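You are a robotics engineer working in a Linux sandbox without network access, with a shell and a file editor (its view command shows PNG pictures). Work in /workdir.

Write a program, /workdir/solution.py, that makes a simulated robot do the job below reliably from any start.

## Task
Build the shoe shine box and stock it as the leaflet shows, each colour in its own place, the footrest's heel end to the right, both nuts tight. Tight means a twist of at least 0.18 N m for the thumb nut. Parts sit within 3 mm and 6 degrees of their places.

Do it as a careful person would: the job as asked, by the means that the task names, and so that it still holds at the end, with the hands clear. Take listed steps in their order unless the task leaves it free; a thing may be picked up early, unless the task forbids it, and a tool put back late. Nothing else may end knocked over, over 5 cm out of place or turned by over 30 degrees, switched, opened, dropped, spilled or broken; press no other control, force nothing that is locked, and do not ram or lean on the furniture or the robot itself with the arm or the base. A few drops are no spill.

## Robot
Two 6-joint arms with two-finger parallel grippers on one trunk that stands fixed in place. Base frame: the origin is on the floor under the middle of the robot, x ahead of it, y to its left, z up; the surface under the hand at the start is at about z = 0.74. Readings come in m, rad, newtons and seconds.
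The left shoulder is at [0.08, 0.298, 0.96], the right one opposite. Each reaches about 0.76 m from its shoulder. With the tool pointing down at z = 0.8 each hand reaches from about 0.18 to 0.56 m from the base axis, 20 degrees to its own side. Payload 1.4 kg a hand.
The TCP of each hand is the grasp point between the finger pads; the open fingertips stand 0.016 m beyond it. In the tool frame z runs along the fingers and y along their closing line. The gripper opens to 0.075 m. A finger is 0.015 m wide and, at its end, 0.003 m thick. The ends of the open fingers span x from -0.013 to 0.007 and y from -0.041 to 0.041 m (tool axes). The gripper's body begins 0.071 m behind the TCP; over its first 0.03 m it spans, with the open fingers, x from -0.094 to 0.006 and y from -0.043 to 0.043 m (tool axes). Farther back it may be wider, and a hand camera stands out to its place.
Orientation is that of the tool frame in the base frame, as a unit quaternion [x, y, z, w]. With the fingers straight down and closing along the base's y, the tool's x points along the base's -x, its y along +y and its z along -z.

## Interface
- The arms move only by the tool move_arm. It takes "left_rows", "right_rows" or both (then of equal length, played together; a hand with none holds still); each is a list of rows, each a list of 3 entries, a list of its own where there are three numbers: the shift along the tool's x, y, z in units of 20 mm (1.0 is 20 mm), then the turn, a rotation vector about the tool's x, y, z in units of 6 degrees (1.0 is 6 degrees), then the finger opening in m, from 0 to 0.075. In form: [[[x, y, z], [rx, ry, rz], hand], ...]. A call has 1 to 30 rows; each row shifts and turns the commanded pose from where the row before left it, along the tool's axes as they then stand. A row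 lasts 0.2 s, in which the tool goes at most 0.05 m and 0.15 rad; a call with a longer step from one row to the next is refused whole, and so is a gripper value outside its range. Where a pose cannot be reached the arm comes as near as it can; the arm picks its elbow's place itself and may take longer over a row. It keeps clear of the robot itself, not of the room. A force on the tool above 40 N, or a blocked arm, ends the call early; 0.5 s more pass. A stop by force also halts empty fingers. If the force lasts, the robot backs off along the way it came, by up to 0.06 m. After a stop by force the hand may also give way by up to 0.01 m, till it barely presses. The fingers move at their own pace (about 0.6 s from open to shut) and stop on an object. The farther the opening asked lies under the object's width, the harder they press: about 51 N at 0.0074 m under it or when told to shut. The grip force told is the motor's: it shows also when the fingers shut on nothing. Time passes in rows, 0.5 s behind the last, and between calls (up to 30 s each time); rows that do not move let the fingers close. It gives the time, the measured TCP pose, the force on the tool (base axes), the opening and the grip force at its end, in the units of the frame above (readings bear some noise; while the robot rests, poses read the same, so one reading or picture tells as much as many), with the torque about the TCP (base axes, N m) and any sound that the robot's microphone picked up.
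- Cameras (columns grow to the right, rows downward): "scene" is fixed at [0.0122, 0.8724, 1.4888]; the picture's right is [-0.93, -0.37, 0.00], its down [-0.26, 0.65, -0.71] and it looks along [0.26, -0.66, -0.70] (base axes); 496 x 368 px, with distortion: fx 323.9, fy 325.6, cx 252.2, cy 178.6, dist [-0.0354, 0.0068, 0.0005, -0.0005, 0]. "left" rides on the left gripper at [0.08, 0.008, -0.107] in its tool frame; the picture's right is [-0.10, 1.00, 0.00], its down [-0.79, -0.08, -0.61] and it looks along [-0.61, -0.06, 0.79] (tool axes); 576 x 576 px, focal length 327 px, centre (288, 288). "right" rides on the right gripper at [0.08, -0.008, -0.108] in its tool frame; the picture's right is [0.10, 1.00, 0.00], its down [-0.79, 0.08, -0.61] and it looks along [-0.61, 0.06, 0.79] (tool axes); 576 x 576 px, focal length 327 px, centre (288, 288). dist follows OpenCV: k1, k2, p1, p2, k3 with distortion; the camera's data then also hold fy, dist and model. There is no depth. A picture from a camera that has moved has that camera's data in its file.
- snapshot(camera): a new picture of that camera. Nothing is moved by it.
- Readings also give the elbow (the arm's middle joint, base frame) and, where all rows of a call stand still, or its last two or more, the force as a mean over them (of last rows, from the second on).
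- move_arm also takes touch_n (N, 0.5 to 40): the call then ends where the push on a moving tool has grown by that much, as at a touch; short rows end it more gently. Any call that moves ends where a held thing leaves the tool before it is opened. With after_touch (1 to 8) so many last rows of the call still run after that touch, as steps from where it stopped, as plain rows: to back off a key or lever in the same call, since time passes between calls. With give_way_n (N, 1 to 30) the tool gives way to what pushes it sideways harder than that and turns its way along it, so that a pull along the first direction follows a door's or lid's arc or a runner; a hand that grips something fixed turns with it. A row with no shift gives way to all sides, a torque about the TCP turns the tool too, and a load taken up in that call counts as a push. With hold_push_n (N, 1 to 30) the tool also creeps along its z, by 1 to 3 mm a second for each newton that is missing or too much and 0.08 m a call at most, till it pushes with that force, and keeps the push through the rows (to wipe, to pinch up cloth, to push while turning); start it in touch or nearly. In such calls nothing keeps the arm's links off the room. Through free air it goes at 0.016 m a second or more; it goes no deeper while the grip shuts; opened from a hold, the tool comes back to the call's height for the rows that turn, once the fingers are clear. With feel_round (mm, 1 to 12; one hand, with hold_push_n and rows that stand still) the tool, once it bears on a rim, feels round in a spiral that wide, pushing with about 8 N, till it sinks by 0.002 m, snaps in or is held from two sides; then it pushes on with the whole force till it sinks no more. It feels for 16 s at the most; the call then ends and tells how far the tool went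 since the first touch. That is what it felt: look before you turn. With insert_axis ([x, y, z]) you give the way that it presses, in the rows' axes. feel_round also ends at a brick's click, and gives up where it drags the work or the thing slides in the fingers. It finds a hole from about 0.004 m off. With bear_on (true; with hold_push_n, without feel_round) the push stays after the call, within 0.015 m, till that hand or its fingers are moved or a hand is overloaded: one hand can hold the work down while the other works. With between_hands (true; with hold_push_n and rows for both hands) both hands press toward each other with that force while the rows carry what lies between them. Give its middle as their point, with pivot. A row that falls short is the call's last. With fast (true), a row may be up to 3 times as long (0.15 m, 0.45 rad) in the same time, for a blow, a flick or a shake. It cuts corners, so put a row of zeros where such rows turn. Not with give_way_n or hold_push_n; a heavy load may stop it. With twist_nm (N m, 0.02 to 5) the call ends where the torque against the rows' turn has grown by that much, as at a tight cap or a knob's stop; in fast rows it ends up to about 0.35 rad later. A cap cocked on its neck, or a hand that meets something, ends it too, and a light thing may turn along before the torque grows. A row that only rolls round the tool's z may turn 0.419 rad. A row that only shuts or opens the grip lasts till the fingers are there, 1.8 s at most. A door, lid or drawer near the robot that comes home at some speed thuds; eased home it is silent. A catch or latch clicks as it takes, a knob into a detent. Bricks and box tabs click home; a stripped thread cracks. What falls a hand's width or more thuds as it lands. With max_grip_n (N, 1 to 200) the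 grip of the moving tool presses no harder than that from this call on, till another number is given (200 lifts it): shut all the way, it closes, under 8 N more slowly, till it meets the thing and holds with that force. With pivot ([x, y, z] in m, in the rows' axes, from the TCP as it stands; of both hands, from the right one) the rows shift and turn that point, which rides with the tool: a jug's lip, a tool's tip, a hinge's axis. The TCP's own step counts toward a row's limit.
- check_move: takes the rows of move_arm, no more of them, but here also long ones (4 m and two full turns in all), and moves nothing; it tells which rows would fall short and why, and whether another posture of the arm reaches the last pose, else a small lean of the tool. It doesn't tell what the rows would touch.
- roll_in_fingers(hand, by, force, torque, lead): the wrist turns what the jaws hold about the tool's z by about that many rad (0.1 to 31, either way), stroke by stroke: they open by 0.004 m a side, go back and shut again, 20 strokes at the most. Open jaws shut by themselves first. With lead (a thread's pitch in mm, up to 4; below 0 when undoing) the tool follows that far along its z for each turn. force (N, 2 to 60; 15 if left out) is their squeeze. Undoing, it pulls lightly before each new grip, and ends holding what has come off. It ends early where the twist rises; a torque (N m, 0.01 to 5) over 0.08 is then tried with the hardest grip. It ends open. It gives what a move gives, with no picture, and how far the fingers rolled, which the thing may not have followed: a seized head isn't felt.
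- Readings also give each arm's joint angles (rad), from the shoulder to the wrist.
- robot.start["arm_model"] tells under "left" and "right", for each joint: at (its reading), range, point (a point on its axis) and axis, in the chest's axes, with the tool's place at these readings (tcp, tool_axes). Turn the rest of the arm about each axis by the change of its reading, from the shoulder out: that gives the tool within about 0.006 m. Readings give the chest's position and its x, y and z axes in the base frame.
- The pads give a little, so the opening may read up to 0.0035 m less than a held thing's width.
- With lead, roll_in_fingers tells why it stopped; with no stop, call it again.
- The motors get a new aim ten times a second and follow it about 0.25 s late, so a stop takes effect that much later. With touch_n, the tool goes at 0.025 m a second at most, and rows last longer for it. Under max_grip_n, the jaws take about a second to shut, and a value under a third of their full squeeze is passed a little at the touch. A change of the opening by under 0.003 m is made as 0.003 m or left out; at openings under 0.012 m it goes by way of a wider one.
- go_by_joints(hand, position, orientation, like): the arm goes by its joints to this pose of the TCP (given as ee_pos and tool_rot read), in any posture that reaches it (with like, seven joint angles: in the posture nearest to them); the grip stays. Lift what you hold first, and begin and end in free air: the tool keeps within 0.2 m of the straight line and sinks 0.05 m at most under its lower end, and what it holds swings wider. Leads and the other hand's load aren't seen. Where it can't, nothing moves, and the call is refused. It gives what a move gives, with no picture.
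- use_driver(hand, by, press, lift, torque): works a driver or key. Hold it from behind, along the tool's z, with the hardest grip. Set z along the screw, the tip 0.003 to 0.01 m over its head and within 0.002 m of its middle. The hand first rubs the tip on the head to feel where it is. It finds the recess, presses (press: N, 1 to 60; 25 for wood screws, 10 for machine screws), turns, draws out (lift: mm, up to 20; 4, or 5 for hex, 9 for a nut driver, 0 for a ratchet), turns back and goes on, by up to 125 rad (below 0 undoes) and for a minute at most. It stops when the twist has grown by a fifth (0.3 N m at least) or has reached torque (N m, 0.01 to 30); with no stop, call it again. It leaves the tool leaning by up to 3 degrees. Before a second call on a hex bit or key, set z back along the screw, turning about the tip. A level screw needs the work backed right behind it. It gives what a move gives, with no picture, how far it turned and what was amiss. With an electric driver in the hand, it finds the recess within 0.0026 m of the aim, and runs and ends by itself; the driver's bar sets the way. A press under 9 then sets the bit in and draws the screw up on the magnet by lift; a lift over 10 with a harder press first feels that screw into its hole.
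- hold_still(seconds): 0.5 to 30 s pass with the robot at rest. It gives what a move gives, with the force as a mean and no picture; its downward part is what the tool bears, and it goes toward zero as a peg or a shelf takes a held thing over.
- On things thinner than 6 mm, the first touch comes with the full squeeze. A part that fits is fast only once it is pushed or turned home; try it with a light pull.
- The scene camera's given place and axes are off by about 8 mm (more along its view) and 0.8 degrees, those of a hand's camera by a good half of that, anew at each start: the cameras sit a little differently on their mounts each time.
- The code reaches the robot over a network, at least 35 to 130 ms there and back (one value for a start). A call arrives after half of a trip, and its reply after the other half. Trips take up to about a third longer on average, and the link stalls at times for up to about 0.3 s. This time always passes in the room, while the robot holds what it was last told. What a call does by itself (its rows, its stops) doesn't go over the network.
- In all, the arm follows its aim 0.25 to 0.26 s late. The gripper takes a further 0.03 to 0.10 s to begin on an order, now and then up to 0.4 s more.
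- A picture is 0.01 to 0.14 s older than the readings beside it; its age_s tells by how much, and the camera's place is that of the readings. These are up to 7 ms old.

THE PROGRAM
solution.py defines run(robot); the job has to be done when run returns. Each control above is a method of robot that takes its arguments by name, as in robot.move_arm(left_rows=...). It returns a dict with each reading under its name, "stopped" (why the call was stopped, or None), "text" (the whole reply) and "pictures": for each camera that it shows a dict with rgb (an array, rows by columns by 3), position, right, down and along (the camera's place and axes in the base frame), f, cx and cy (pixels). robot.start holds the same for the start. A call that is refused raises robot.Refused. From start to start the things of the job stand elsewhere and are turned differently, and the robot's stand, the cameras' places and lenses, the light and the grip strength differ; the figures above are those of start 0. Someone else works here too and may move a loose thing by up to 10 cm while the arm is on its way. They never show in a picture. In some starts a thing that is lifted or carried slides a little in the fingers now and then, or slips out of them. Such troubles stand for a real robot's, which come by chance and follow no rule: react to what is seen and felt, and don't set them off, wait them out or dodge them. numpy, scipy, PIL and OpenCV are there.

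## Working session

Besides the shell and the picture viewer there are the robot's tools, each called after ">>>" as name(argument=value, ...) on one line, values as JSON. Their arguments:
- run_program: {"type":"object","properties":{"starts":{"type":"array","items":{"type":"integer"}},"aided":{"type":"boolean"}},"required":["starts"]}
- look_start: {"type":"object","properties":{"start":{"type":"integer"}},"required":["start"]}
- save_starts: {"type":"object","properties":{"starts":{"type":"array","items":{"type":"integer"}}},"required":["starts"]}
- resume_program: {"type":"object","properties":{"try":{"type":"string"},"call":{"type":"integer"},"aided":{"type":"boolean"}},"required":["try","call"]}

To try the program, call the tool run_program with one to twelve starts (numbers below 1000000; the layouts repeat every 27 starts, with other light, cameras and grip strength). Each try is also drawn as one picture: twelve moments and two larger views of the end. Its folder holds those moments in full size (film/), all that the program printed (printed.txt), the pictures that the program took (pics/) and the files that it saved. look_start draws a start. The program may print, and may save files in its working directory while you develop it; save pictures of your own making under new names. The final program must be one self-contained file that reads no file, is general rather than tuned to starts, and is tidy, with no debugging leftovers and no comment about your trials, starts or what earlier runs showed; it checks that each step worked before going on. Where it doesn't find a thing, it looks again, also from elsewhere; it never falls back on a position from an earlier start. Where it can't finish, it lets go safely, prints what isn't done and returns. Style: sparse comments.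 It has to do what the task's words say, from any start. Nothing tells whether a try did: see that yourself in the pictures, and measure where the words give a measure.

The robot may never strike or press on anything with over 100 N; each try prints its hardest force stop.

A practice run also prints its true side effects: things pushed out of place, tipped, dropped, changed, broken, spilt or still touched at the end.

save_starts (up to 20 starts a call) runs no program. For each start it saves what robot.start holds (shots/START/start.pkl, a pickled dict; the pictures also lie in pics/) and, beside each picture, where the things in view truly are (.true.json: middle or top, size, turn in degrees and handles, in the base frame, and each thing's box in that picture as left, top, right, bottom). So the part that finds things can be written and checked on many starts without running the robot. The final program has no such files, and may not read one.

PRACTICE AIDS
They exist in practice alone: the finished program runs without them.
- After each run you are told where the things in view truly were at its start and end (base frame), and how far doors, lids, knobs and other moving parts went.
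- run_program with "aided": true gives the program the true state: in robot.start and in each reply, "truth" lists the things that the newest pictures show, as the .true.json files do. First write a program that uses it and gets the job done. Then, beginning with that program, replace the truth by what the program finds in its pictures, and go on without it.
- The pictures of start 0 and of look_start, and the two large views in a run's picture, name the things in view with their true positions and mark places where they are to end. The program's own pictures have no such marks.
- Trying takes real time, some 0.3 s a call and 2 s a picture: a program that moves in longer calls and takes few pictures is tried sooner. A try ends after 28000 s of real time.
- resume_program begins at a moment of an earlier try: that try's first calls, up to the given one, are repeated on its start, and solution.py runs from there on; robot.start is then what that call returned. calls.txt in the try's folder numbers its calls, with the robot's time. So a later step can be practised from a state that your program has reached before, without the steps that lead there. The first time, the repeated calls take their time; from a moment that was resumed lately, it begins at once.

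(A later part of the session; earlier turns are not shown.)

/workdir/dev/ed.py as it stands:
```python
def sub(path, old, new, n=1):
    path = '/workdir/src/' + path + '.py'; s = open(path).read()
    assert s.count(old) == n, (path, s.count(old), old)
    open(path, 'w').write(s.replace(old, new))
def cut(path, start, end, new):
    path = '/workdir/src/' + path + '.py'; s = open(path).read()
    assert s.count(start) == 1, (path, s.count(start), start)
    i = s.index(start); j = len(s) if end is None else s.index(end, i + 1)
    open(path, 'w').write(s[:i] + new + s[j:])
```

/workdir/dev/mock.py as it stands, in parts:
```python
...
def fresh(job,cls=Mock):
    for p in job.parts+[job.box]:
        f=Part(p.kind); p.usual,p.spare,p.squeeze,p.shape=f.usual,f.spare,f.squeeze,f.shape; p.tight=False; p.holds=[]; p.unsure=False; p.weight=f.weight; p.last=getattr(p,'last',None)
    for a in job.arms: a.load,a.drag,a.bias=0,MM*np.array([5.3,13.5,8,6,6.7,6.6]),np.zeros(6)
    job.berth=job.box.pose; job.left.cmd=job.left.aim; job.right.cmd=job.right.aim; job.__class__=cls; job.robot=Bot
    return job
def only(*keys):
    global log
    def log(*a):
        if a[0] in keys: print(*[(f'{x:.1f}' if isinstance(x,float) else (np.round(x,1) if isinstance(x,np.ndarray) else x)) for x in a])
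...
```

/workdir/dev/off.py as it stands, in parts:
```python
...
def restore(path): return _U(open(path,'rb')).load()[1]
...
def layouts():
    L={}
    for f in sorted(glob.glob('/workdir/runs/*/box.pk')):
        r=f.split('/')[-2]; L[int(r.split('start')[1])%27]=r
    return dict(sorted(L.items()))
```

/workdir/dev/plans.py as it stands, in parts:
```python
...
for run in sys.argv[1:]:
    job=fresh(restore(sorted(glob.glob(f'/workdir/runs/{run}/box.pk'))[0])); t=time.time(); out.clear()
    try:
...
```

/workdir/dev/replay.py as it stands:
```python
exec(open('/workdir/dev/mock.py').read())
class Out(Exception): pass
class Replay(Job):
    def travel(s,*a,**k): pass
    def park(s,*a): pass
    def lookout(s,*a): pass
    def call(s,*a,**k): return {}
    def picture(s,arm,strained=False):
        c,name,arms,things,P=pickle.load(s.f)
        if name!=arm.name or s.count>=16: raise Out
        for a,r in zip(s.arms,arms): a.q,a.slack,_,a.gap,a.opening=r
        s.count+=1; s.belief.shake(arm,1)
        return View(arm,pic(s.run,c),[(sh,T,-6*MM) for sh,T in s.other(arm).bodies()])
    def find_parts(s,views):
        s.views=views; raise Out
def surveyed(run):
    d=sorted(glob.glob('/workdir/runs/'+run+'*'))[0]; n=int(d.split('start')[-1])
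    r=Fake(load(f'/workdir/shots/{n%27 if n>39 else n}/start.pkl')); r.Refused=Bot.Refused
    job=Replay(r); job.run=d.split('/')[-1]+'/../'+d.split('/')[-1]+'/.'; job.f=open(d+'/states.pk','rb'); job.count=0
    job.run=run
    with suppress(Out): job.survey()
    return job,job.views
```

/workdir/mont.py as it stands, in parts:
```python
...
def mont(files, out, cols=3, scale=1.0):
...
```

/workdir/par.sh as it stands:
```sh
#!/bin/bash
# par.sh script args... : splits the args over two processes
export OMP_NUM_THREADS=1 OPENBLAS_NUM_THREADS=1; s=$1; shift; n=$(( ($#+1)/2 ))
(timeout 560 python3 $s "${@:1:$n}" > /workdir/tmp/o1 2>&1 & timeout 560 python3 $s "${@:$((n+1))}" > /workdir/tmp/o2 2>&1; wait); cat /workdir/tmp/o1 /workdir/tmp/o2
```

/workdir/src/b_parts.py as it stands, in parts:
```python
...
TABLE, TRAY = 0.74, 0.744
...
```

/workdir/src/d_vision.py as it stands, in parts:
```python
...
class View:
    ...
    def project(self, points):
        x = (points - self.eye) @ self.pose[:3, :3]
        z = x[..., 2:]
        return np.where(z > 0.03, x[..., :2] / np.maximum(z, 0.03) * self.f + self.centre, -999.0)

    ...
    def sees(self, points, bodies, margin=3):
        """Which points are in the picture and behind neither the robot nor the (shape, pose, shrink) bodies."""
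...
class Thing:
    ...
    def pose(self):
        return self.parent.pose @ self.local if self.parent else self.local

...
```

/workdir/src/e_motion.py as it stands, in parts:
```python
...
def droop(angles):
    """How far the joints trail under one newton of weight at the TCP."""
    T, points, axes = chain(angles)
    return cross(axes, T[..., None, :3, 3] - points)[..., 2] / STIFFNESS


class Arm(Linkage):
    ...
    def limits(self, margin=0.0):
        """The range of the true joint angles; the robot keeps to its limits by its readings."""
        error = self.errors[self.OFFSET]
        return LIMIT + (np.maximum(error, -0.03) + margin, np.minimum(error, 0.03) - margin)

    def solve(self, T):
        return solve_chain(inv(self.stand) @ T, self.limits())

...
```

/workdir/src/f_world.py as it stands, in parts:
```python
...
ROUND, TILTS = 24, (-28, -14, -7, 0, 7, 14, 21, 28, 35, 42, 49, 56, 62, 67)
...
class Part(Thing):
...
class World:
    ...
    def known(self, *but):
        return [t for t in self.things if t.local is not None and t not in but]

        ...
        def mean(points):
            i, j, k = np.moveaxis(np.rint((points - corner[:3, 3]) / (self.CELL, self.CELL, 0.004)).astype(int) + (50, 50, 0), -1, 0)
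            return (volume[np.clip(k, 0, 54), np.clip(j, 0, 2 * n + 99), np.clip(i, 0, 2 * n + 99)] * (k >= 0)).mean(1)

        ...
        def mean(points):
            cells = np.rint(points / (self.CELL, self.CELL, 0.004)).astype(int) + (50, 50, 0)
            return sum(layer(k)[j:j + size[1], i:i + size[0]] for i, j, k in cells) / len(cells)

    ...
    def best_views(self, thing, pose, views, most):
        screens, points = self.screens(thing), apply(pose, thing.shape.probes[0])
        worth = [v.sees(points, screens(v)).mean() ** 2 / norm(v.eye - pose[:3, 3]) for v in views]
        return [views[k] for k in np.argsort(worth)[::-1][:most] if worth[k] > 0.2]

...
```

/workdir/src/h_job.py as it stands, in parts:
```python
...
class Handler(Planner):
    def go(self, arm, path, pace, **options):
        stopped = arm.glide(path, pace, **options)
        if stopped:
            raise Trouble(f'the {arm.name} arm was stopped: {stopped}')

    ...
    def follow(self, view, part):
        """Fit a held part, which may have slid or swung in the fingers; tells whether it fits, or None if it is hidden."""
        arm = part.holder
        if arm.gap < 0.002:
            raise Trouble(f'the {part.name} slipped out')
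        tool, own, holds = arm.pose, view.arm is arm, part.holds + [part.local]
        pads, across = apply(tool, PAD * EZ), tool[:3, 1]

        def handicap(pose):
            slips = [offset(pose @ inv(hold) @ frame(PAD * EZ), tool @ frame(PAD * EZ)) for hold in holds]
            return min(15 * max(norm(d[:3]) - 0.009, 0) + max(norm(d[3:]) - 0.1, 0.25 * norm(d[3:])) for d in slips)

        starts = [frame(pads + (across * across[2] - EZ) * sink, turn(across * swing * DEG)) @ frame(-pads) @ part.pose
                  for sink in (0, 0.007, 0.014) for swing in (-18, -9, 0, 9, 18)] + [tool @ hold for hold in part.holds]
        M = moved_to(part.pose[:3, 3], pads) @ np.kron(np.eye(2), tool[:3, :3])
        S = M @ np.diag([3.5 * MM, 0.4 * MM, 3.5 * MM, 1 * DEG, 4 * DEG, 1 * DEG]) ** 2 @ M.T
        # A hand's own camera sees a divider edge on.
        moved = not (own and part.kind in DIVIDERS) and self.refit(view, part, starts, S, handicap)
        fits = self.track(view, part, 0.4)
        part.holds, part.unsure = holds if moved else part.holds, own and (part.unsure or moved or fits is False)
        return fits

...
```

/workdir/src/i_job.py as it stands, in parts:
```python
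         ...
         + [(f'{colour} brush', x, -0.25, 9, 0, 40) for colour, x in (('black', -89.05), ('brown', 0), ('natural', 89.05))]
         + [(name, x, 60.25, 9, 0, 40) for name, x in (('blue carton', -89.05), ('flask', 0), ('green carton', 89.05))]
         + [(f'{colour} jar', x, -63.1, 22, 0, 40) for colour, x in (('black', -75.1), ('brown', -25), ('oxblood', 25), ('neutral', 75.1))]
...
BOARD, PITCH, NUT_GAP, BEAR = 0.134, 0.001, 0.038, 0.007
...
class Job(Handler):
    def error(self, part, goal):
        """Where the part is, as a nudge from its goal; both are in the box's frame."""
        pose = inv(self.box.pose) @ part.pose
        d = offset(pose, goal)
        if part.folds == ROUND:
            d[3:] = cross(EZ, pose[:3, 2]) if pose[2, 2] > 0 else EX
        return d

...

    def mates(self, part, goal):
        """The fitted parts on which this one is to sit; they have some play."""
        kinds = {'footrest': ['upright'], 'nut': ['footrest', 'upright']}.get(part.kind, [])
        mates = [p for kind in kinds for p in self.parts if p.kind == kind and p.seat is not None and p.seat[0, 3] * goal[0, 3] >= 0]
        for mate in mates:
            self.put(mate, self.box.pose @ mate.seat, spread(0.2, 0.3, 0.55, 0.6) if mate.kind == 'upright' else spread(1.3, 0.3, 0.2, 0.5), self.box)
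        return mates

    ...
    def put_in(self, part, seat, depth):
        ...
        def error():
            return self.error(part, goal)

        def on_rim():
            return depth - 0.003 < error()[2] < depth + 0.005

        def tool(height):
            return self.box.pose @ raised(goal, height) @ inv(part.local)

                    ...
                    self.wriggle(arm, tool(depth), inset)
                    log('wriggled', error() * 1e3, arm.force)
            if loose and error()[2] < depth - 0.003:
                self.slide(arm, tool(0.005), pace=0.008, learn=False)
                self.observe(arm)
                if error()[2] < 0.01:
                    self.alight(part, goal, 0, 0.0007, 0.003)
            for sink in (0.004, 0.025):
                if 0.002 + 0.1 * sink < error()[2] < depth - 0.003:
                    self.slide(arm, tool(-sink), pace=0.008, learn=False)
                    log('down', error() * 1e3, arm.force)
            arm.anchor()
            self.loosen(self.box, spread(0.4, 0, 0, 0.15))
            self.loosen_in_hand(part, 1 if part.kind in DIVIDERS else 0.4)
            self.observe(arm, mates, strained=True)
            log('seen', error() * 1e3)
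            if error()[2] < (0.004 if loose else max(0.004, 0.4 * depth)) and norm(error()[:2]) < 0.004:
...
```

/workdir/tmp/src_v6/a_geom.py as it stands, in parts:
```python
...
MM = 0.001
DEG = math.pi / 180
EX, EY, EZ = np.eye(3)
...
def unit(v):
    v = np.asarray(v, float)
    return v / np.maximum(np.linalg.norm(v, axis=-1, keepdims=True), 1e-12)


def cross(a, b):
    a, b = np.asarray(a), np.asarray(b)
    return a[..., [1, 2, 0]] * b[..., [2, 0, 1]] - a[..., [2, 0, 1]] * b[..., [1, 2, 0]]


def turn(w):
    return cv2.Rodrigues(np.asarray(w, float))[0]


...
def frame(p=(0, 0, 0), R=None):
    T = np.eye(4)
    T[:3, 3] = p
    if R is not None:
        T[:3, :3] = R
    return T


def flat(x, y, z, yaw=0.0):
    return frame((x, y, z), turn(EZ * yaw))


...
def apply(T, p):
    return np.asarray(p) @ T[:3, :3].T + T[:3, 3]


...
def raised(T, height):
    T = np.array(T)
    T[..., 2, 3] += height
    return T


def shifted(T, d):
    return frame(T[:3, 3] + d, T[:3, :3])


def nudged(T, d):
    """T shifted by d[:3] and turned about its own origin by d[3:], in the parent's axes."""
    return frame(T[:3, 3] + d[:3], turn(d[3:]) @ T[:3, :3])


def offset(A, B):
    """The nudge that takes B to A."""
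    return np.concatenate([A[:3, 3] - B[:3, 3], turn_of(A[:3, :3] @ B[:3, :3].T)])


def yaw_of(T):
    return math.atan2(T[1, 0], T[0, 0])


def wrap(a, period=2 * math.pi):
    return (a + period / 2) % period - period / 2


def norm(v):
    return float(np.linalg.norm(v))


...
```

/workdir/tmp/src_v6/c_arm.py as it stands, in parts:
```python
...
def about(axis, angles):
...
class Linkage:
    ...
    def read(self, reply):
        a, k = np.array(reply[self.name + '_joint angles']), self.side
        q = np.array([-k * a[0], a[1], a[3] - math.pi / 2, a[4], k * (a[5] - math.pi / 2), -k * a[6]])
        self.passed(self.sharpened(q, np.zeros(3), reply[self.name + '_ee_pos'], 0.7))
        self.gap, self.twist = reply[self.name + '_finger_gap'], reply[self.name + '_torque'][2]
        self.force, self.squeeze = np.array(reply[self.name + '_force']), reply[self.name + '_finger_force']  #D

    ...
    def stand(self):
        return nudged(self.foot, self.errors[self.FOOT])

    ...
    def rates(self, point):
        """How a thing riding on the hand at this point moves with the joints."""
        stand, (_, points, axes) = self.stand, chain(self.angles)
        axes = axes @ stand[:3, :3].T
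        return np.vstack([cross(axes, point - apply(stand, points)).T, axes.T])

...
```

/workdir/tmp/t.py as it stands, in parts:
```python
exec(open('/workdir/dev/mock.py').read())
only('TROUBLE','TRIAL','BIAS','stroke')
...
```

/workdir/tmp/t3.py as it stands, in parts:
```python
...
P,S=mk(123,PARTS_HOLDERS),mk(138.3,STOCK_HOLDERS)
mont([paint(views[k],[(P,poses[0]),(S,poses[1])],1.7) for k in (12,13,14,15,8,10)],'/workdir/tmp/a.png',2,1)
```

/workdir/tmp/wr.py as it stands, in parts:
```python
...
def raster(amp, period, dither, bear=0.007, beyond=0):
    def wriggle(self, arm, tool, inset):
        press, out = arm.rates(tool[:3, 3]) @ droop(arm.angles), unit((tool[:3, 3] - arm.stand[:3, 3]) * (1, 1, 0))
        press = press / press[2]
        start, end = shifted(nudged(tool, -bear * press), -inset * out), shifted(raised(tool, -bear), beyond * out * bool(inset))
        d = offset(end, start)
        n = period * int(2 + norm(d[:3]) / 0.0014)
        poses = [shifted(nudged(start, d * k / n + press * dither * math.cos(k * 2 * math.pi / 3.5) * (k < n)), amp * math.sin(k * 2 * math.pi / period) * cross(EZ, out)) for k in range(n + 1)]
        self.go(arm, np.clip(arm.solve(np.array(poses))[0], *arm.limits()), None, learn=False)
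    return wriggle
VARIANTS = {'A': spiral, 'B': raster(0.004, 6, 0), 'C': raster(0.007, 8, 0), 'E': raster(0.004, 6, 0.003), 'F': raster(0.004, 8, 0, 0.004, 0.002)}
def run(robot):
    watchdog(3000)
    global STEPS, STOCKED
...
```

```bash
cd /workdir && cat > tmp/e.py <<'EOF'
exec(open('/workdir/dev/ed.py').read())
cut('i_job', "    def wriggle(self, arm, tool, inset):", "    def mates(", '''    def wriggle(self, arm, tool, inset):
        """Bear on the rim, now more and now less, and sweep from side to side, working outward from inset before the pose."""
        press, out = arm.rates(tool[:3, 3]) @ droop(arm.angles), unit((tool[:3, 3] - arm.stand[:3, 3]) * (1, 1, 0))
        press /= -press[2]
        start = shifted(nudged(tool, BEAR * press), -inset * out)
        d = offset(raised(tool, -BEAR), start)
        n = 8 * int(2 + norm(d[:3]) / 0.0014)
        poses = [shifted(nudged(start, d * k / n + 0.0025 * math.sin(0.625 * math.pi * k) * press),
                         0.006 * math.sin(0.25 * math.pi * k) * cross(EZ, out)) for k in range(n + 1)]
        self.go(arm, np.clip(arm.solve(np.array(poses))[0], *arm.limits()), None, learn=False)

''')
sub('i_job', "return depth - 0.003 < error()[2] < depth + 0.005", "return depth - 0.004 < error()[2] < depth + 0.005")
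sub('i_job', "if 0.002 + 0.1 * sink < error()[2] < depth - 0.003:", "if 0.002 + 0.1 * sink < error()[2] < depth - 0.003 and norm(error()[:2]) < 0.01:")
sub('h_job', '''        starts = [frame(pads + (across * across[2] - EZ) * sink, turn(across * swing * DEG)) @ frame(-pads) @ part.pose
                  for sink in (0, 0.007, 0.014) for swing in (-18, -9, 0, 9, 18)] + [tool @ hold for hold in part.holds]
''', '''        down, leans = across * across[2] - EZ, (0, -4, 4, -8, 8) if part.kind == 'dauber' else (0,)
        starts = [frame(pads + down * sink, turn((across * swing + cross(across, down) * lean) * DEG)) @ frame(-pads) @ part.pose
                  for sink in (0, 0.007, 0.014) for swing in (-18, -9, 0, 9, 18) for lean in leans[:1 if sink else 5]]
        starts += [tool @ hold for hold in part.holds]
''')
EOF
python3 tmp/e.py; cat dev/top.py; cat tmp/pinch.py
```

```text
def top(job,extra=(),x0=.3,x1=1.0,y0=-.6,y1=.2,k=800):
    im=np.full((int((x1-x0)*k),int((y1-y0)*k),3),255,np.uint8)
    px=lambda p:np.c_[(y1-p[:,1])*k,(x1-p[:,0])*k].astype(np.int32)
    for sh,T,c in [(t.shape,t.pose,(0,0,0)) for t in job.known()]+[(s,T,(0,0,255)) for s,T in extra]:
        for h in sh.hulls: cv2.polylines(im,[cv2.convexHull(px(apply(T,h)))],True,c,1,cv2.LINE_AA)
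    for a in job.arms: cv2.circle(im,tuple(px(a.stand[None,:3,3])[0].tolist()),int(.775*k),(255,0,0),1,cv2.LINE_AA)
    return im
def topper(self, arm, part, spots):
    balls = hand_balls(0)
    tips, rest = balls[balls[:, 2] > 0.012], balls[:, 2] < 0.008
    heading = math.atan2(*(spots[0] - arm.stand[:3, 3])[1::-1]) / DEG
    options = np.array(list(itertools.product(range(-20, 21, 10), (35, 45, 55, 62, 68, 72, 75), (0, -45, 45, -80, 80))))
    tools = np.array([[tool_down(0, 0, 0, heading + yaw, tilt) @ flat(0, 0, -TIP, roll * DEG)] * len(spots) for yaw, tilt, roll in options])
    proud = (-(tips[:, :3] - TIP * EZ) @ tools[:, 0, 2, :3].T + tips[:, 3:]).max(0)
    tools[..., :3, 3] += spots + proud[:, None, None] * EZ
    room = np.minimum(arm.solve(tools)[1].min(1), arm.solve(raised(tools[:, 0], -0.012))[1])
    free = np.where(room > 0.04, 0.004, -1)
    bodies = [(t.shape, t.pose) for t in self.known(part)] + [(make_trunk(), np.eye(4))]
    for k in range(0, len(spots), 2):
        if (ok := free > 0).any():
            points = carried(tools[ok, k], balls[:, :3])
            free[ok] = np.min([free[ok], least_gap(points, balls[:, 3], bodies, 0.008) - 0.004], 0)
    free = np.minimum(free, least_gap(carried(tools[:, 0], balls[rest, :3]), balls[rest, 3], [(part.shape, part.pose)], 0.004) + 0.0005)
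    merit = np.where(free > 0, 1 + np.minimum(room, 0.25) + 60 * free - 0.001 * np.abs(options[:, 2]) - 0.002 * options[:, 1], -1)
    print('top', merit.max(), options[merit.argmax()])
    return merit.max(), tools[merit.argmax()]
def trial(job):
    arm = job.right
    part = max((p for p in job.parts if p.kind == 'carton' and p.local is not None), key=lambda p: p.pose[0, 3])
    for sink in (0.008, 0.016, 0.03):
        back = unit((arm.stand[:3, 3] - part.pose[:3, 3]) * (1, 1, 0))
        u, v = part.pose[:3, 0] * np.sign(part.pose[:3, 0] @ back), part.pose[:3, 1] * np.sign(part.pose[:3, 1] @ back)
        spot = part.pose[:3, 3] + 0.064 * EZ + 0.024 * u - 0.013 * v
        merit, tools = topper(job, arm, part, spot + np.outer(np.linspace(0, 0.018, 4), back))
        if merit < 0: break
        before = part.pose
        hover = job.approach(arm, part, tools[0], 0)
        tools = frame(part.pose[:3, 3] - before[:3, 3]) @ tools
        before = part.pose
        job.slide(arm, raised(tools[0], 0.01))
        job.slide(arm, raised(tools[0], -sink), pace=0.008, learn=False)
        print('at', offset(arm.pose, tools[0]) * 1e3, part.pose[:3, 3] * 1e3, yaw_of(part.pose) / DEG, arm.force)
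        job.picture(arm)
        job.go(arm, arm.solve(raised(tools[1:], -sink))[0], 0.006, learn=False)
        print('end', offset(arm.pose, tools[-1]) * 1e3, arm.force)
        job.picture(arm)
        job.rise(arm, hover)
        job.loosen(part, part.doubt(8, 0.5, 0.5, 6))
        job.see_landed(job.picture(arm), part, [shifted(before, d * back) for d in (0.018, 0)])
        if part.local is None: return
        print('moved', offset(part.pose, before) * 1e3)
    if norm((arm.stand[:3, 3] - part.pose[:3, 3])[:2]) > 0.735: return
    for _ in range(1):
        back = unit((arm.stand[:3, 3] - part.pose[:3, 3]) * (1, 1, 0))
        u, v = part.pose[:3, 0] * np.sign(part.pose[:3, 0] @ back), part.pose[:3, 1] * np.sign(part.pose[:3, 1] @ back)
        u, v = unit(u * (1, 1, 0)), unit(v * (1, 1, 0))
        c = part.pose[:3, 3] + 0.032 * EZ
        spot, pivot = c + 0.024 * v - 0.027 * u, frame(c + 0.06 * u)
        moves = np.array([pivot @ flat(0, 0, 0, np.sign(cross(v, -u)[2]) * k * 6 * DEG) @ inv(pivot) for k in range(-1, 6)])
        poses = moves @ part.pose
        merit, tools = job.pusher(arm, part, poses, carried(moves, spot[None])[:, 0], moves[:, :3, :3] @ v)
        print('push', merit)
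        if merit < 0: return
        before = part.pose
        job.push(part, arm, tools, poses[1:])
        print('tip z', apply(tools[0], TIP * EZ), 'wanted', offset(poses[-1], before) * 1e3, 'got', offset(part.pose, before) * 1e3)
def run(robot):
    watchdog(1200)
    job = Job(Spy(robot)); job.survey(); save('box', job); trial(job)
```

```bash
cd /workdir && export OMP_NUM_THREADS=1 OPENBLAS_NUM_THREADS=1 && cat > dev/top2.py <<'EOF'
exec(open('/workdir/dev/mock.py').read())
def top(job,label,extra=()):
    im=np.full((400,400,3),255,np.uint8); a=job.right.stand[:2,3]
    px=lambda p:np.rint(np.c_[200-(p[:,1]-a[1]-.02)*750,400-(p[:,0]-.36)*750]).astype(np.int32)
    for t in job.known():
        for h in t.shape.hulls:
            c=(200,0,0) if t.name=='blue carton' else (0,150,0) if t.name=='green carton' else (0,0,200) if t.name=='flask' else (90,90,90)
            cv2.polylines(im,[cv2.convexHull(px(apply(t.pose,h)))],True,c,1,cv2.LINE_AA)
    for sh,T in extra:
        for h in sh.hulls: cv2.polylines(im,[cv2.convexHull(px(apply(T,h)))],True,(0,160,255),1,cv2.LINE_AA)
    for r in (.6,.7,.775): cv2.circle(im,tuple(px(a[None])[0].tolist()),int(r*750),(200,200,200),1,cv2.LINE_AA)
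    cv2.putText(im,label,(5,18),0,.6,(0,0,0),2); return im
if sys.argv[0].endswith('top2.py'):
    L=layouts(); ims=[]
    for l in map(int,sys.argv[1:]):
        job=fresh(restore(f'/workdir/runs/{L[l]}/box.pk')); ims.append(top(job,str(l)))
        print(l,[(p.name[:5],round(norm((p.pose[:3,3]-job.right.stand[:3,3])[:2]),3),round(wrap(yaw_of(p.pose)-math.atan2(*(p.pose[:3,3]-job.right.stand[:3,3])[1::-1]),math.pi)/DEG)) for p in job.parts if p.kind in('carton','flask')])
    mont(ims,'/workdir/tmp/a.png',4,1)
EOF
python3 dev/top2.py 0 11 24 14 5 4 7 17 21 25 2 20
```

```text
0 [('flask', 0.511, -2), ('blue ', 0.712, 87), ('green', 0.545, -20)]
11 [('flask', 0.593, 3), ('blue ', 0.699, 75), ('green', 0.61, -14)]
24 [('flask', 0.576, 8), ('blue ', 0.57, -1), ('green', 0.695, 63)]
14 [('flask', 0.611, 14), ('blue ', 0.595, 6), ('green', 0.747, 26)]
5 [('flask', 0.578, 19), ('blue ', 0.666, -75), ('green', 0.545, 2)]
4 [('flask', 0.586, 7), ('blue ', 0.581, -2), ('green', 0.77, 64)]
7 [('flask', 0.477, 8), ('blue ', 0.474, -3), ('green', 0.654, 70)]
17 [('flask', 0.611, 15), ('blue ', 0.608, -89), ('green', 0.6, 73)]
21 [('flask', 0.498, 13), ('blue ', 0.485, 3), ('green', 0.648, 68)]
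25 [('flask', 0.531, 20), ('blue ', 0.509, 11), ('green', 0.64, 61)]
2 [('flask', 0.585, 4), ('blue ', 0.588, -5), ('green', 0.602, -14)]
20 [('flask', 0.703, 12), ('blue ', 0.689, 5), ('green', 0.687, -2)]
```

View /workdir/tmp/a.png

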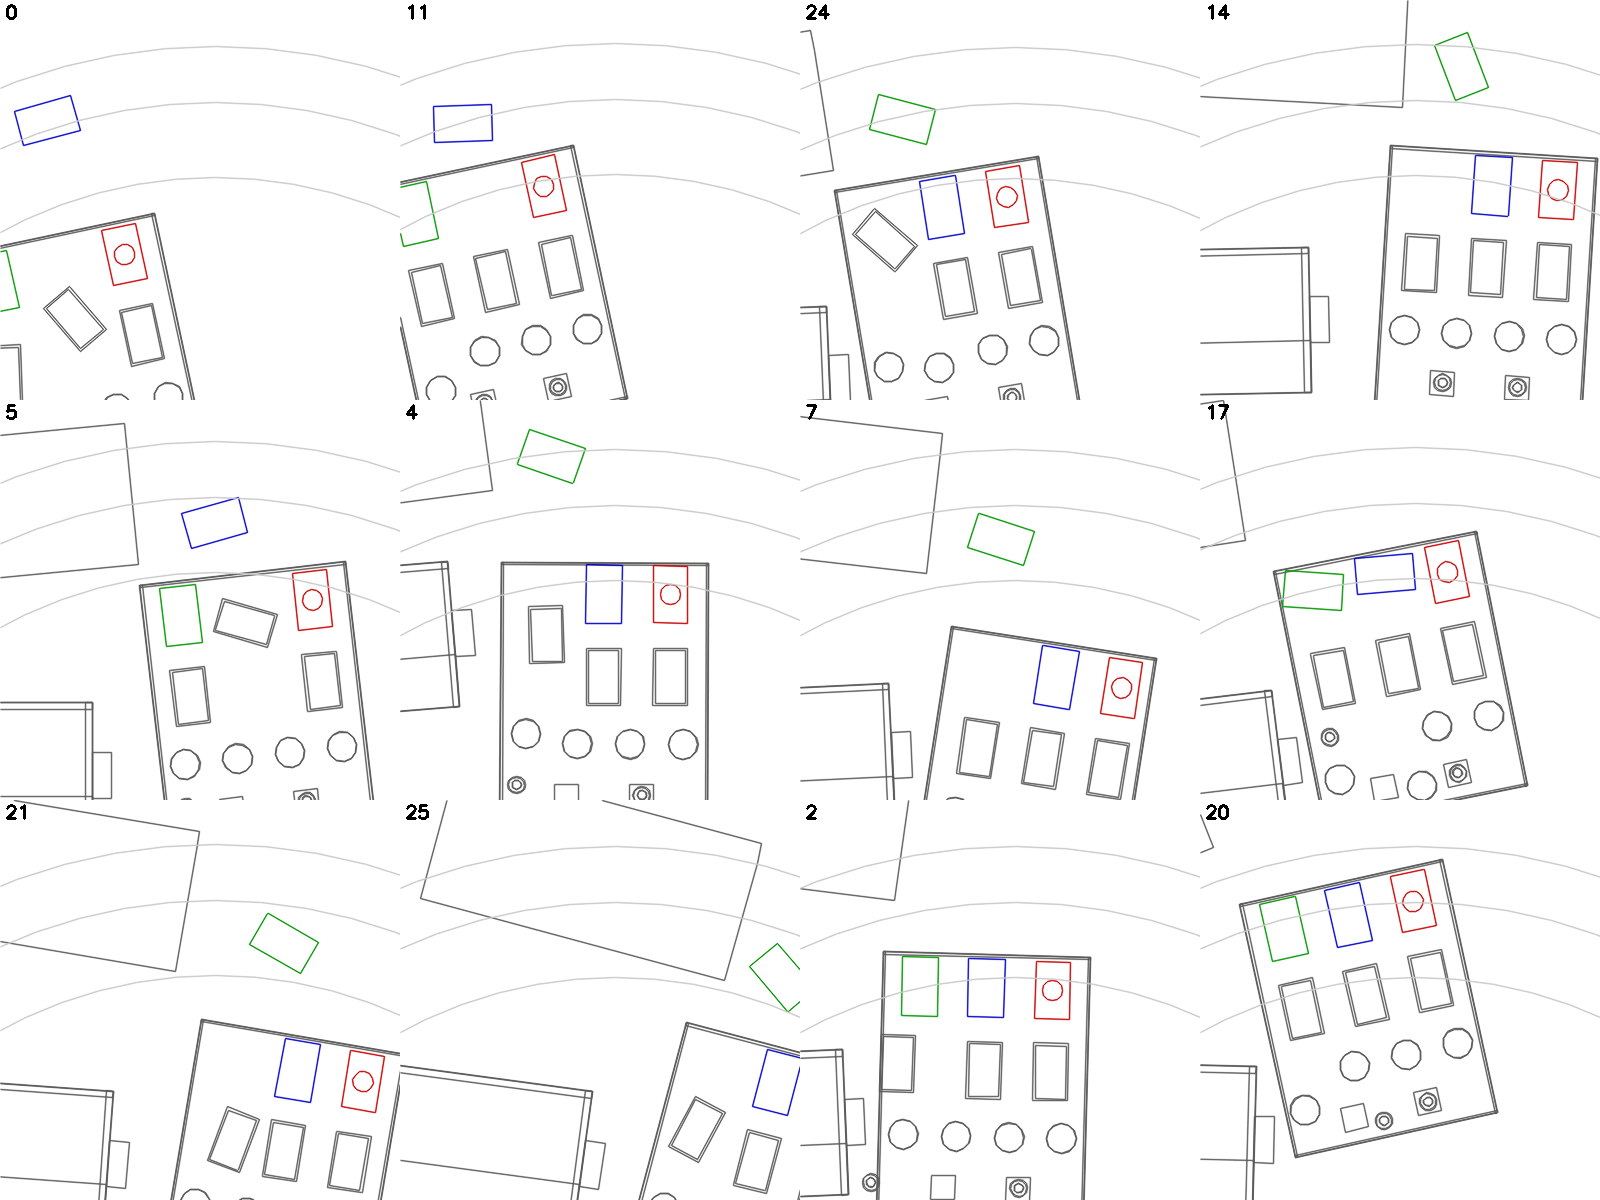

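```bash
cd /workdir && export OMP_NUM_THREADS=1 OPENBLAS_NUM_THREADS=1 && cat > tmp/t.py <<'EOF'
exec(open('/workdir/dev/mock.py').read())
for run in ('028_start54','028_start65','028_start78','020_start14'):
  job=fresh(restore(f'/workdir/runs/{run}/box.pk')); arm=job.right
  c=Part('carton'); G=c.usual.grasps; xs=np.repeat([0,-12,-27,-33],4*len(TILTS))
  print(run, arm.errors[:6]*1e3)
  for x in (0,-12,-27,-33):
    row=[]
    for yaw in (0,10,20,30,40,50,60,70,80,90):
        rs=np.arange(.5,.82,.005); P=np.array([flat(arm.stand[0,3]+r,arm.stand[1,3],TABLE,yaw*DEG) for r in rs])
        T=P[:,None]@G[xs==x]; room=np.minimum(arm.solve(T)[1],arm.solve(raised(T,.03))[1]+.03)
        ok=(room>.05).any(1); i=np.flatnonzero(ok).max(); k=room[i].argmax()
        row.append(f'{rs[i]*1e3:.0f}/{TILTS[k%len(TILTS)]}')
    print(x,*row)
EOF
python3 tmp/t.py; for s in 54 65 78 59; do echo == $s; grep -E "PUSH|at push|pushed|PLAN .*carton|PLAN none|TROUBLE|RESULT .*carton" runs/028_start$s/log.txt | cut -c1-170 | head -14; done
```

```text
028_start54 [  4.21  -0.62   0.79   7.01  16.03 -22.98]
0 740/67 740/67 730/67 715/67 695/67 665/67 630/67 580/67 530/42 520/7
-12 755/67 750/67 740/67 725/67 700/67 670/67 630/67 575/67 530/35 520/7
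-27 770/67 765/67 755/67 735/67 710/67 680/67 635/67 570/67 530/35 520/0
-33 775/67 770/67 760/67 740/67 715/67 680/67 635/67 570/67 530/28 520/0
028_start65 [ -6.42   1.92   1.18  18.93  -8.47 -20.93]
0 740/67 740/67 730/67 715/67 695/67 665/67 630/67 580/67 530/42 520/7
-12 755/67 750/67 740/67 725/67 700/67 670/67 630/67 575/67 530/35 520/7
-27 770/67 765/67 755/67 735/67 710/67 680/67 635/67 570/67 530/35 520/0
-33 775/67 770/67 760/67 740/67 715/67 680/67 635/67 570/67 530/28 520/0
028_start78 [ 23.48 -10.04   6.38   7.65 -47.17  38.42]
0 740/67 740/67 730/67 715/67 695/67 665/67 630/67 580/67 530/42 520/7
-12 755/67 750/67 740/67 725/67 700/67 670/67 630/67 575/67 530/35 520/7
-27 770/67 765/67 755/67 735/67 710/67 680/67 635/67 570/67 530/35 520/0
-33 775/67 770/67 760/67 740/67 715/67 680/67 635/67 570/67 530/28 520/0
020_start14 [-0.82  6.93 -7.95  0.44 -0.06 -0.97]
0 740/67 740/67 730/67 715/67 695/67 665/67 630/67 580/67 535/42 520/7
-12 755/67 750/67 740/67 725/67 700/67 670/67 630/67 575/67 530/35 520/7
-27 770/67 765/67 755/67 735/67 710/67 680/67 635/67 570/67 530/35 520/0
-33 775/67 770/67 760/67 740/67 715/67 680/67 635/67 570/62 530/28 520/0
== 54
[251] PLAN none
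[251] PLAN none
[251] TROUBLE fitting the blue carton the blue carton cannot be reached
[262] PLAN none
[262] PLAN none
[262] TROUBLE fitting the blue carton the blue carton cannot be reached
[272] PLAN none
[272] PLAN none
[272] TROUBLE fitting the blue carton the blue carton cannot be reached
[282] PLAN none
[282] PLAN none
[282] TROUBLE fitting the blue carton the blue carton cannot be reached
[292] PLAN none
[292] PLAN none
== 65
[141] TROUBLE fitting the black brush the black brush is not where it was
[239] PUSH blue carton right [ 709.1 -157.7  767.6] [  5.3  76.4 -40.7   3.7  22.5  28.1] [  11.9   62.3    0.     0.    -0.  -427.4]
[242] at push [-1.8 -0.7 -1.9 -0.  10.  -0.4] [729.1 -97.6 738.7] 90.7
[245] pushed [   8.6  -11.7    0.1    3.3   11.1 -149. ]
[245] PLAN blue carton -0.3 right [-39.6   0.   46.5] 48.0 56.0 (12, -18) [540. 120. 740.] False
[252] TROUBLE fitting the blue carton the blue carton was missed
[262] PLAN green carton 1.6 right [ 4.6 -0.  48.6] 48.0 35.0 (0, 0) [ 560. -140.  744.] False
[276] PLAN blue carton 1.3 right [-29.3   0.   10.8] 48.0 120.0 (12, -18) [ 369.1 -115.4  976.2] True
[283] TROUBLE fitting the blue carton the blue carton was missed
[293] PLAN blue carton -0.1 right [34.1 -0.  51.8] 48.0 62.0 (12, 0) [560. 120. 740.] False
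[299] TROUBLE fitting the blue carton the blue carton has shifted in the fingers
[301] PLAN blue carton 1.8 right [32.9  0.  54.5] 51.0 62.4 (0, 0) False False
[303] TROUBLE fitting the blue carton the blue carton has shifted in the fingers
[305] PLAN blue carton 1.8 right [32.9  0.  54.5] 51.0 62.4 (0, 0) False False
== 78
[88] TROUBLE fitting the short divider the short divider cannot be put in as it is held
[104] TROUBLE fitting the short divider the short divider was missed
[168] TROUBLE fitting the black brush the black brush is not where it was
[202] TROUBLE fitting the black brush the box had moved
[313] PLAN blue carton 1.3 right [ 5.4 -0.  47.9] 48.0 42.0 (0, 0) False False
[338] RESULT blue carton [-0.1 -0.9 -0.4  4.  -1.7  6.4]
[362] PUSH green carton right [ 692.9 -122.6  766.5] [ 17.6  68.2 -10.6 -28.6   7.2 -83.8] [  40.5  -27.4    0.    -0.    -0.  -691. ]
[365] at push [ 2.8 -0.8  2.1  0.1 -4.5 -2.1] [ 733.9 -148.3  739.5] 76.0
[368] pushed [-2.7  4.7 -0.1  7.  -4.2 49.4]
[368] PLAN green carton 0.3 right [-33.6   0.   46.5] 48.0 56.0 (12, 0) [ 560. -180.  744.] False
[374] TROUBLE fitting the green carton the green carton was missed
[384] PLAN green carton 2.0 right [29.3 -0.  10.8] 48.0 120.0 (12, 0) [ 349.1 -114.9  985.3] True
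[390] TROUBLE fitting the green carton the green carton was missed
[400] PLAN green carton 0.3 right [33.6 -0.  46.5] 48.0 56.0 (12, 0) [ 520. -160.  744.] False
== 59
[168] TROUBLE fitting the black brush the black brush cannot be put in as it is held
[275] PUSH blue carton right [ 696.3 -249.6  787.6] [ 10.8  72.3 -45.6  30.2  -9.4 -66.1] [ 18.4 -41.6   0.   -0.   -0.  305.3]
[278] at push [-0.5  0.2  2.  -1.1  1.5  1.1] [ 729.5 -300.5  739. ] 104.9
[281] pushed [ 0.7  7.9  0.1 -4.8  1.5 42.8]
[281] PLAN blue carton 0.1 right [39.6 -0.  46.5] 48.0 56.0 (-12, 0) [560.  80. 740.] False
[295] PLAN blue carton 1.7 left [-1.9  0.  49.8] 48.0 14.0 (0, 0) False False
[323] RESULT blue carton [ 0.5  0.6 -0.2  4.2 -4.9  1. ]
[348] PLAN green carton 1.8 right [ 2.9 -0.  49.5] 48.0 21.0 (0, 0) False False
[371] RESULT green carton [ 1.6 -0.7 -0.4  0.6 -1.4  1.8]
```

```bash
cd /workdir && export OMP_NUM_THREADS=1 OPENBLAS_NUM_THREADS=1 && sed -n 45,87p src/d_vision.py && cat > tmp/t.py <<'EOF'
exec(open('/workdir/dev/replay.py').read())
only()
def pale(job,carton,T,views):
    points = apply(T, MM * np.array(list(itertools.product(range(-24, 25, 3), (-24.6, 24.6), range(35, 54, 2)))))
    screens, found = job.screens(carton), [np.zeros(0)]
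    for view in views:
        seen = view.sees(points, screens(view) + [(carton.shape, T, 0)])
        colours = view.light[tuple(np.rint(view.project(points[seen])).astype(int).T[::-1])]
        found.append(colours.min(1) / (colours.max(1) + 1e-6))
    return np.concatenate(found)
for r in sys.argv[1:]:
    if r.endswith('.pk'):
        job,views,part=restore('/workdir/runs/'+r); ps=[part] if part.local is not None else []
    else:
        job,views=surveyed(r); Job.find_parts(job,views); ps=job.parts
    for p in ps:
        if p.kind=='carton':
            a,b=(pale(job,p,T,job.best_views(p,p.pose,views,6)) for T in (p.pose,p.pose@frame(2*p.shape.middle,about(0,math.pi))))
            print(r,p.name,p.pose[2,:3].round(1),len(a),len(b),f'{a.mean():.3f} {b.mean():.3f}')
EOF
./par.sh tmp/t.py 028_start54 028_start65 028_start71 $(cd runs; ls 028_start65/seek*.pk | head -8) $(cd runs; ls 028_start78/seek*.pk) 028_start78 028_start60 028_start74
```

```text
class View:
    """A hand camera's picture, with where it was taken from and what of the robot stood in it."""

    def __init__(self, arm, picture, far_arm):
        self.arm, self.rgb = arm, np.asarray(picture['rgb'])[:ROWS]
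        self.f, self.centre = picture['f'], np.array([picture['cx'], picture['cy']]) - 0.5
        self.size = np.array(self.rgb.shape[1::-1])
        self.light = cv2.GaussianBlur(LINEAR[self.rgb], (0, 0), 0.7)
        self.q, self.slack, self.gap = arm.q, arm.slack, arm.gap
        self.far_arm = far_arm
        self.refresh()

    def refresh(self):
        self.tool = self.arm.pose
        self.pose = self.tool @ self.arm.lens

    def robot(self, hand=True):
        return [(make_hand(round(self.gap / MM)), self.tool, -1.2 * MM)] * hand + self.far_arm + [(make_trunk(), np.eye(4), 0)]

    @property
    def eye(self):
        return self.pose[:3, 3]

    def project(self, points):
        x = (points - self.eye) @ self.pose[:3, :3]
        z = x[..., 2:]
        return np.where(z > 0.03, x[..., :2] / np.maximum(z, 0.03) * self.f + self.centre, -999.0)

    def rays(self, uv):
        return np.concatenate([(uv - self.centre) / self.f, np.ones_like(uv[..., :1])], -1) @ self.pose[:3, :3].T

    def within(self, uv, margin=3):
        return ((uv > margin) & (uv < self.size - 1 - margin)).all(-1)

    def sees(self, points, bodies, margin=3):
        """Which points are in the picture and behind neither the robot nor the (shape, pose, shrink) bodies."""
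        ok = self.within(self.project(points), margin)
        for shape, pose, shrink in bodies:
            if ok.any():
                back = inv(pose)
                ok[ok] = ~shape.hides(apply(back, self.eye), apply(back, points[ok]), shrink)
        return ok

028_start54 blue carton [-0. -0.  1.] 1020 1020 0.624 0.238
028_start54 green carton [-0.  0.  1.] 1020 990 0.531 0.370
028_start65 blue carton [ 0. -0.  1.] 1020 968 0.617 0.196
028_start65 green carton [-0. -0.  1.] 1020 1020 0.579 0.501
028_start71 blue carton [-0. -0.  1.] 1015 991 0.474 0.116
028_start71 green carton [-0. -0.  1.] 1020 1003 0.453 0.211
028_start65/seek262.pk blue carton [-0.  0. -1.] 661 680 0.433 0.731
028_start65/seek293.pk blue carton [0. 0. 1.] 680 680 0.737 0.469
028_start78/seek384.pk green carton [ 0. -0. -1.] 510 510 0.410 0.530
028_start78/seek400.pk green carton [0. 0. 1.] 520 520 0.531 0.404
028_start78 blue carton [-0.  0.  1.] 850 850 0.505 0.249
028_start78 green carton [-0. -0.  1.] 979 864 0.454 0.299
028_start60 blue carton [ 0. -0.  1.] 938 966 0.746 0.460
028_start60 green carton [ 0. -0.  1.] 1020 1020 0.533 0.323
028_start74 blue carton [-0. -0.  1.] 990 980 0.651 0.357
028_start74 green carton [-0. -0.  1.] 999 1020 0.556 0.376
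```

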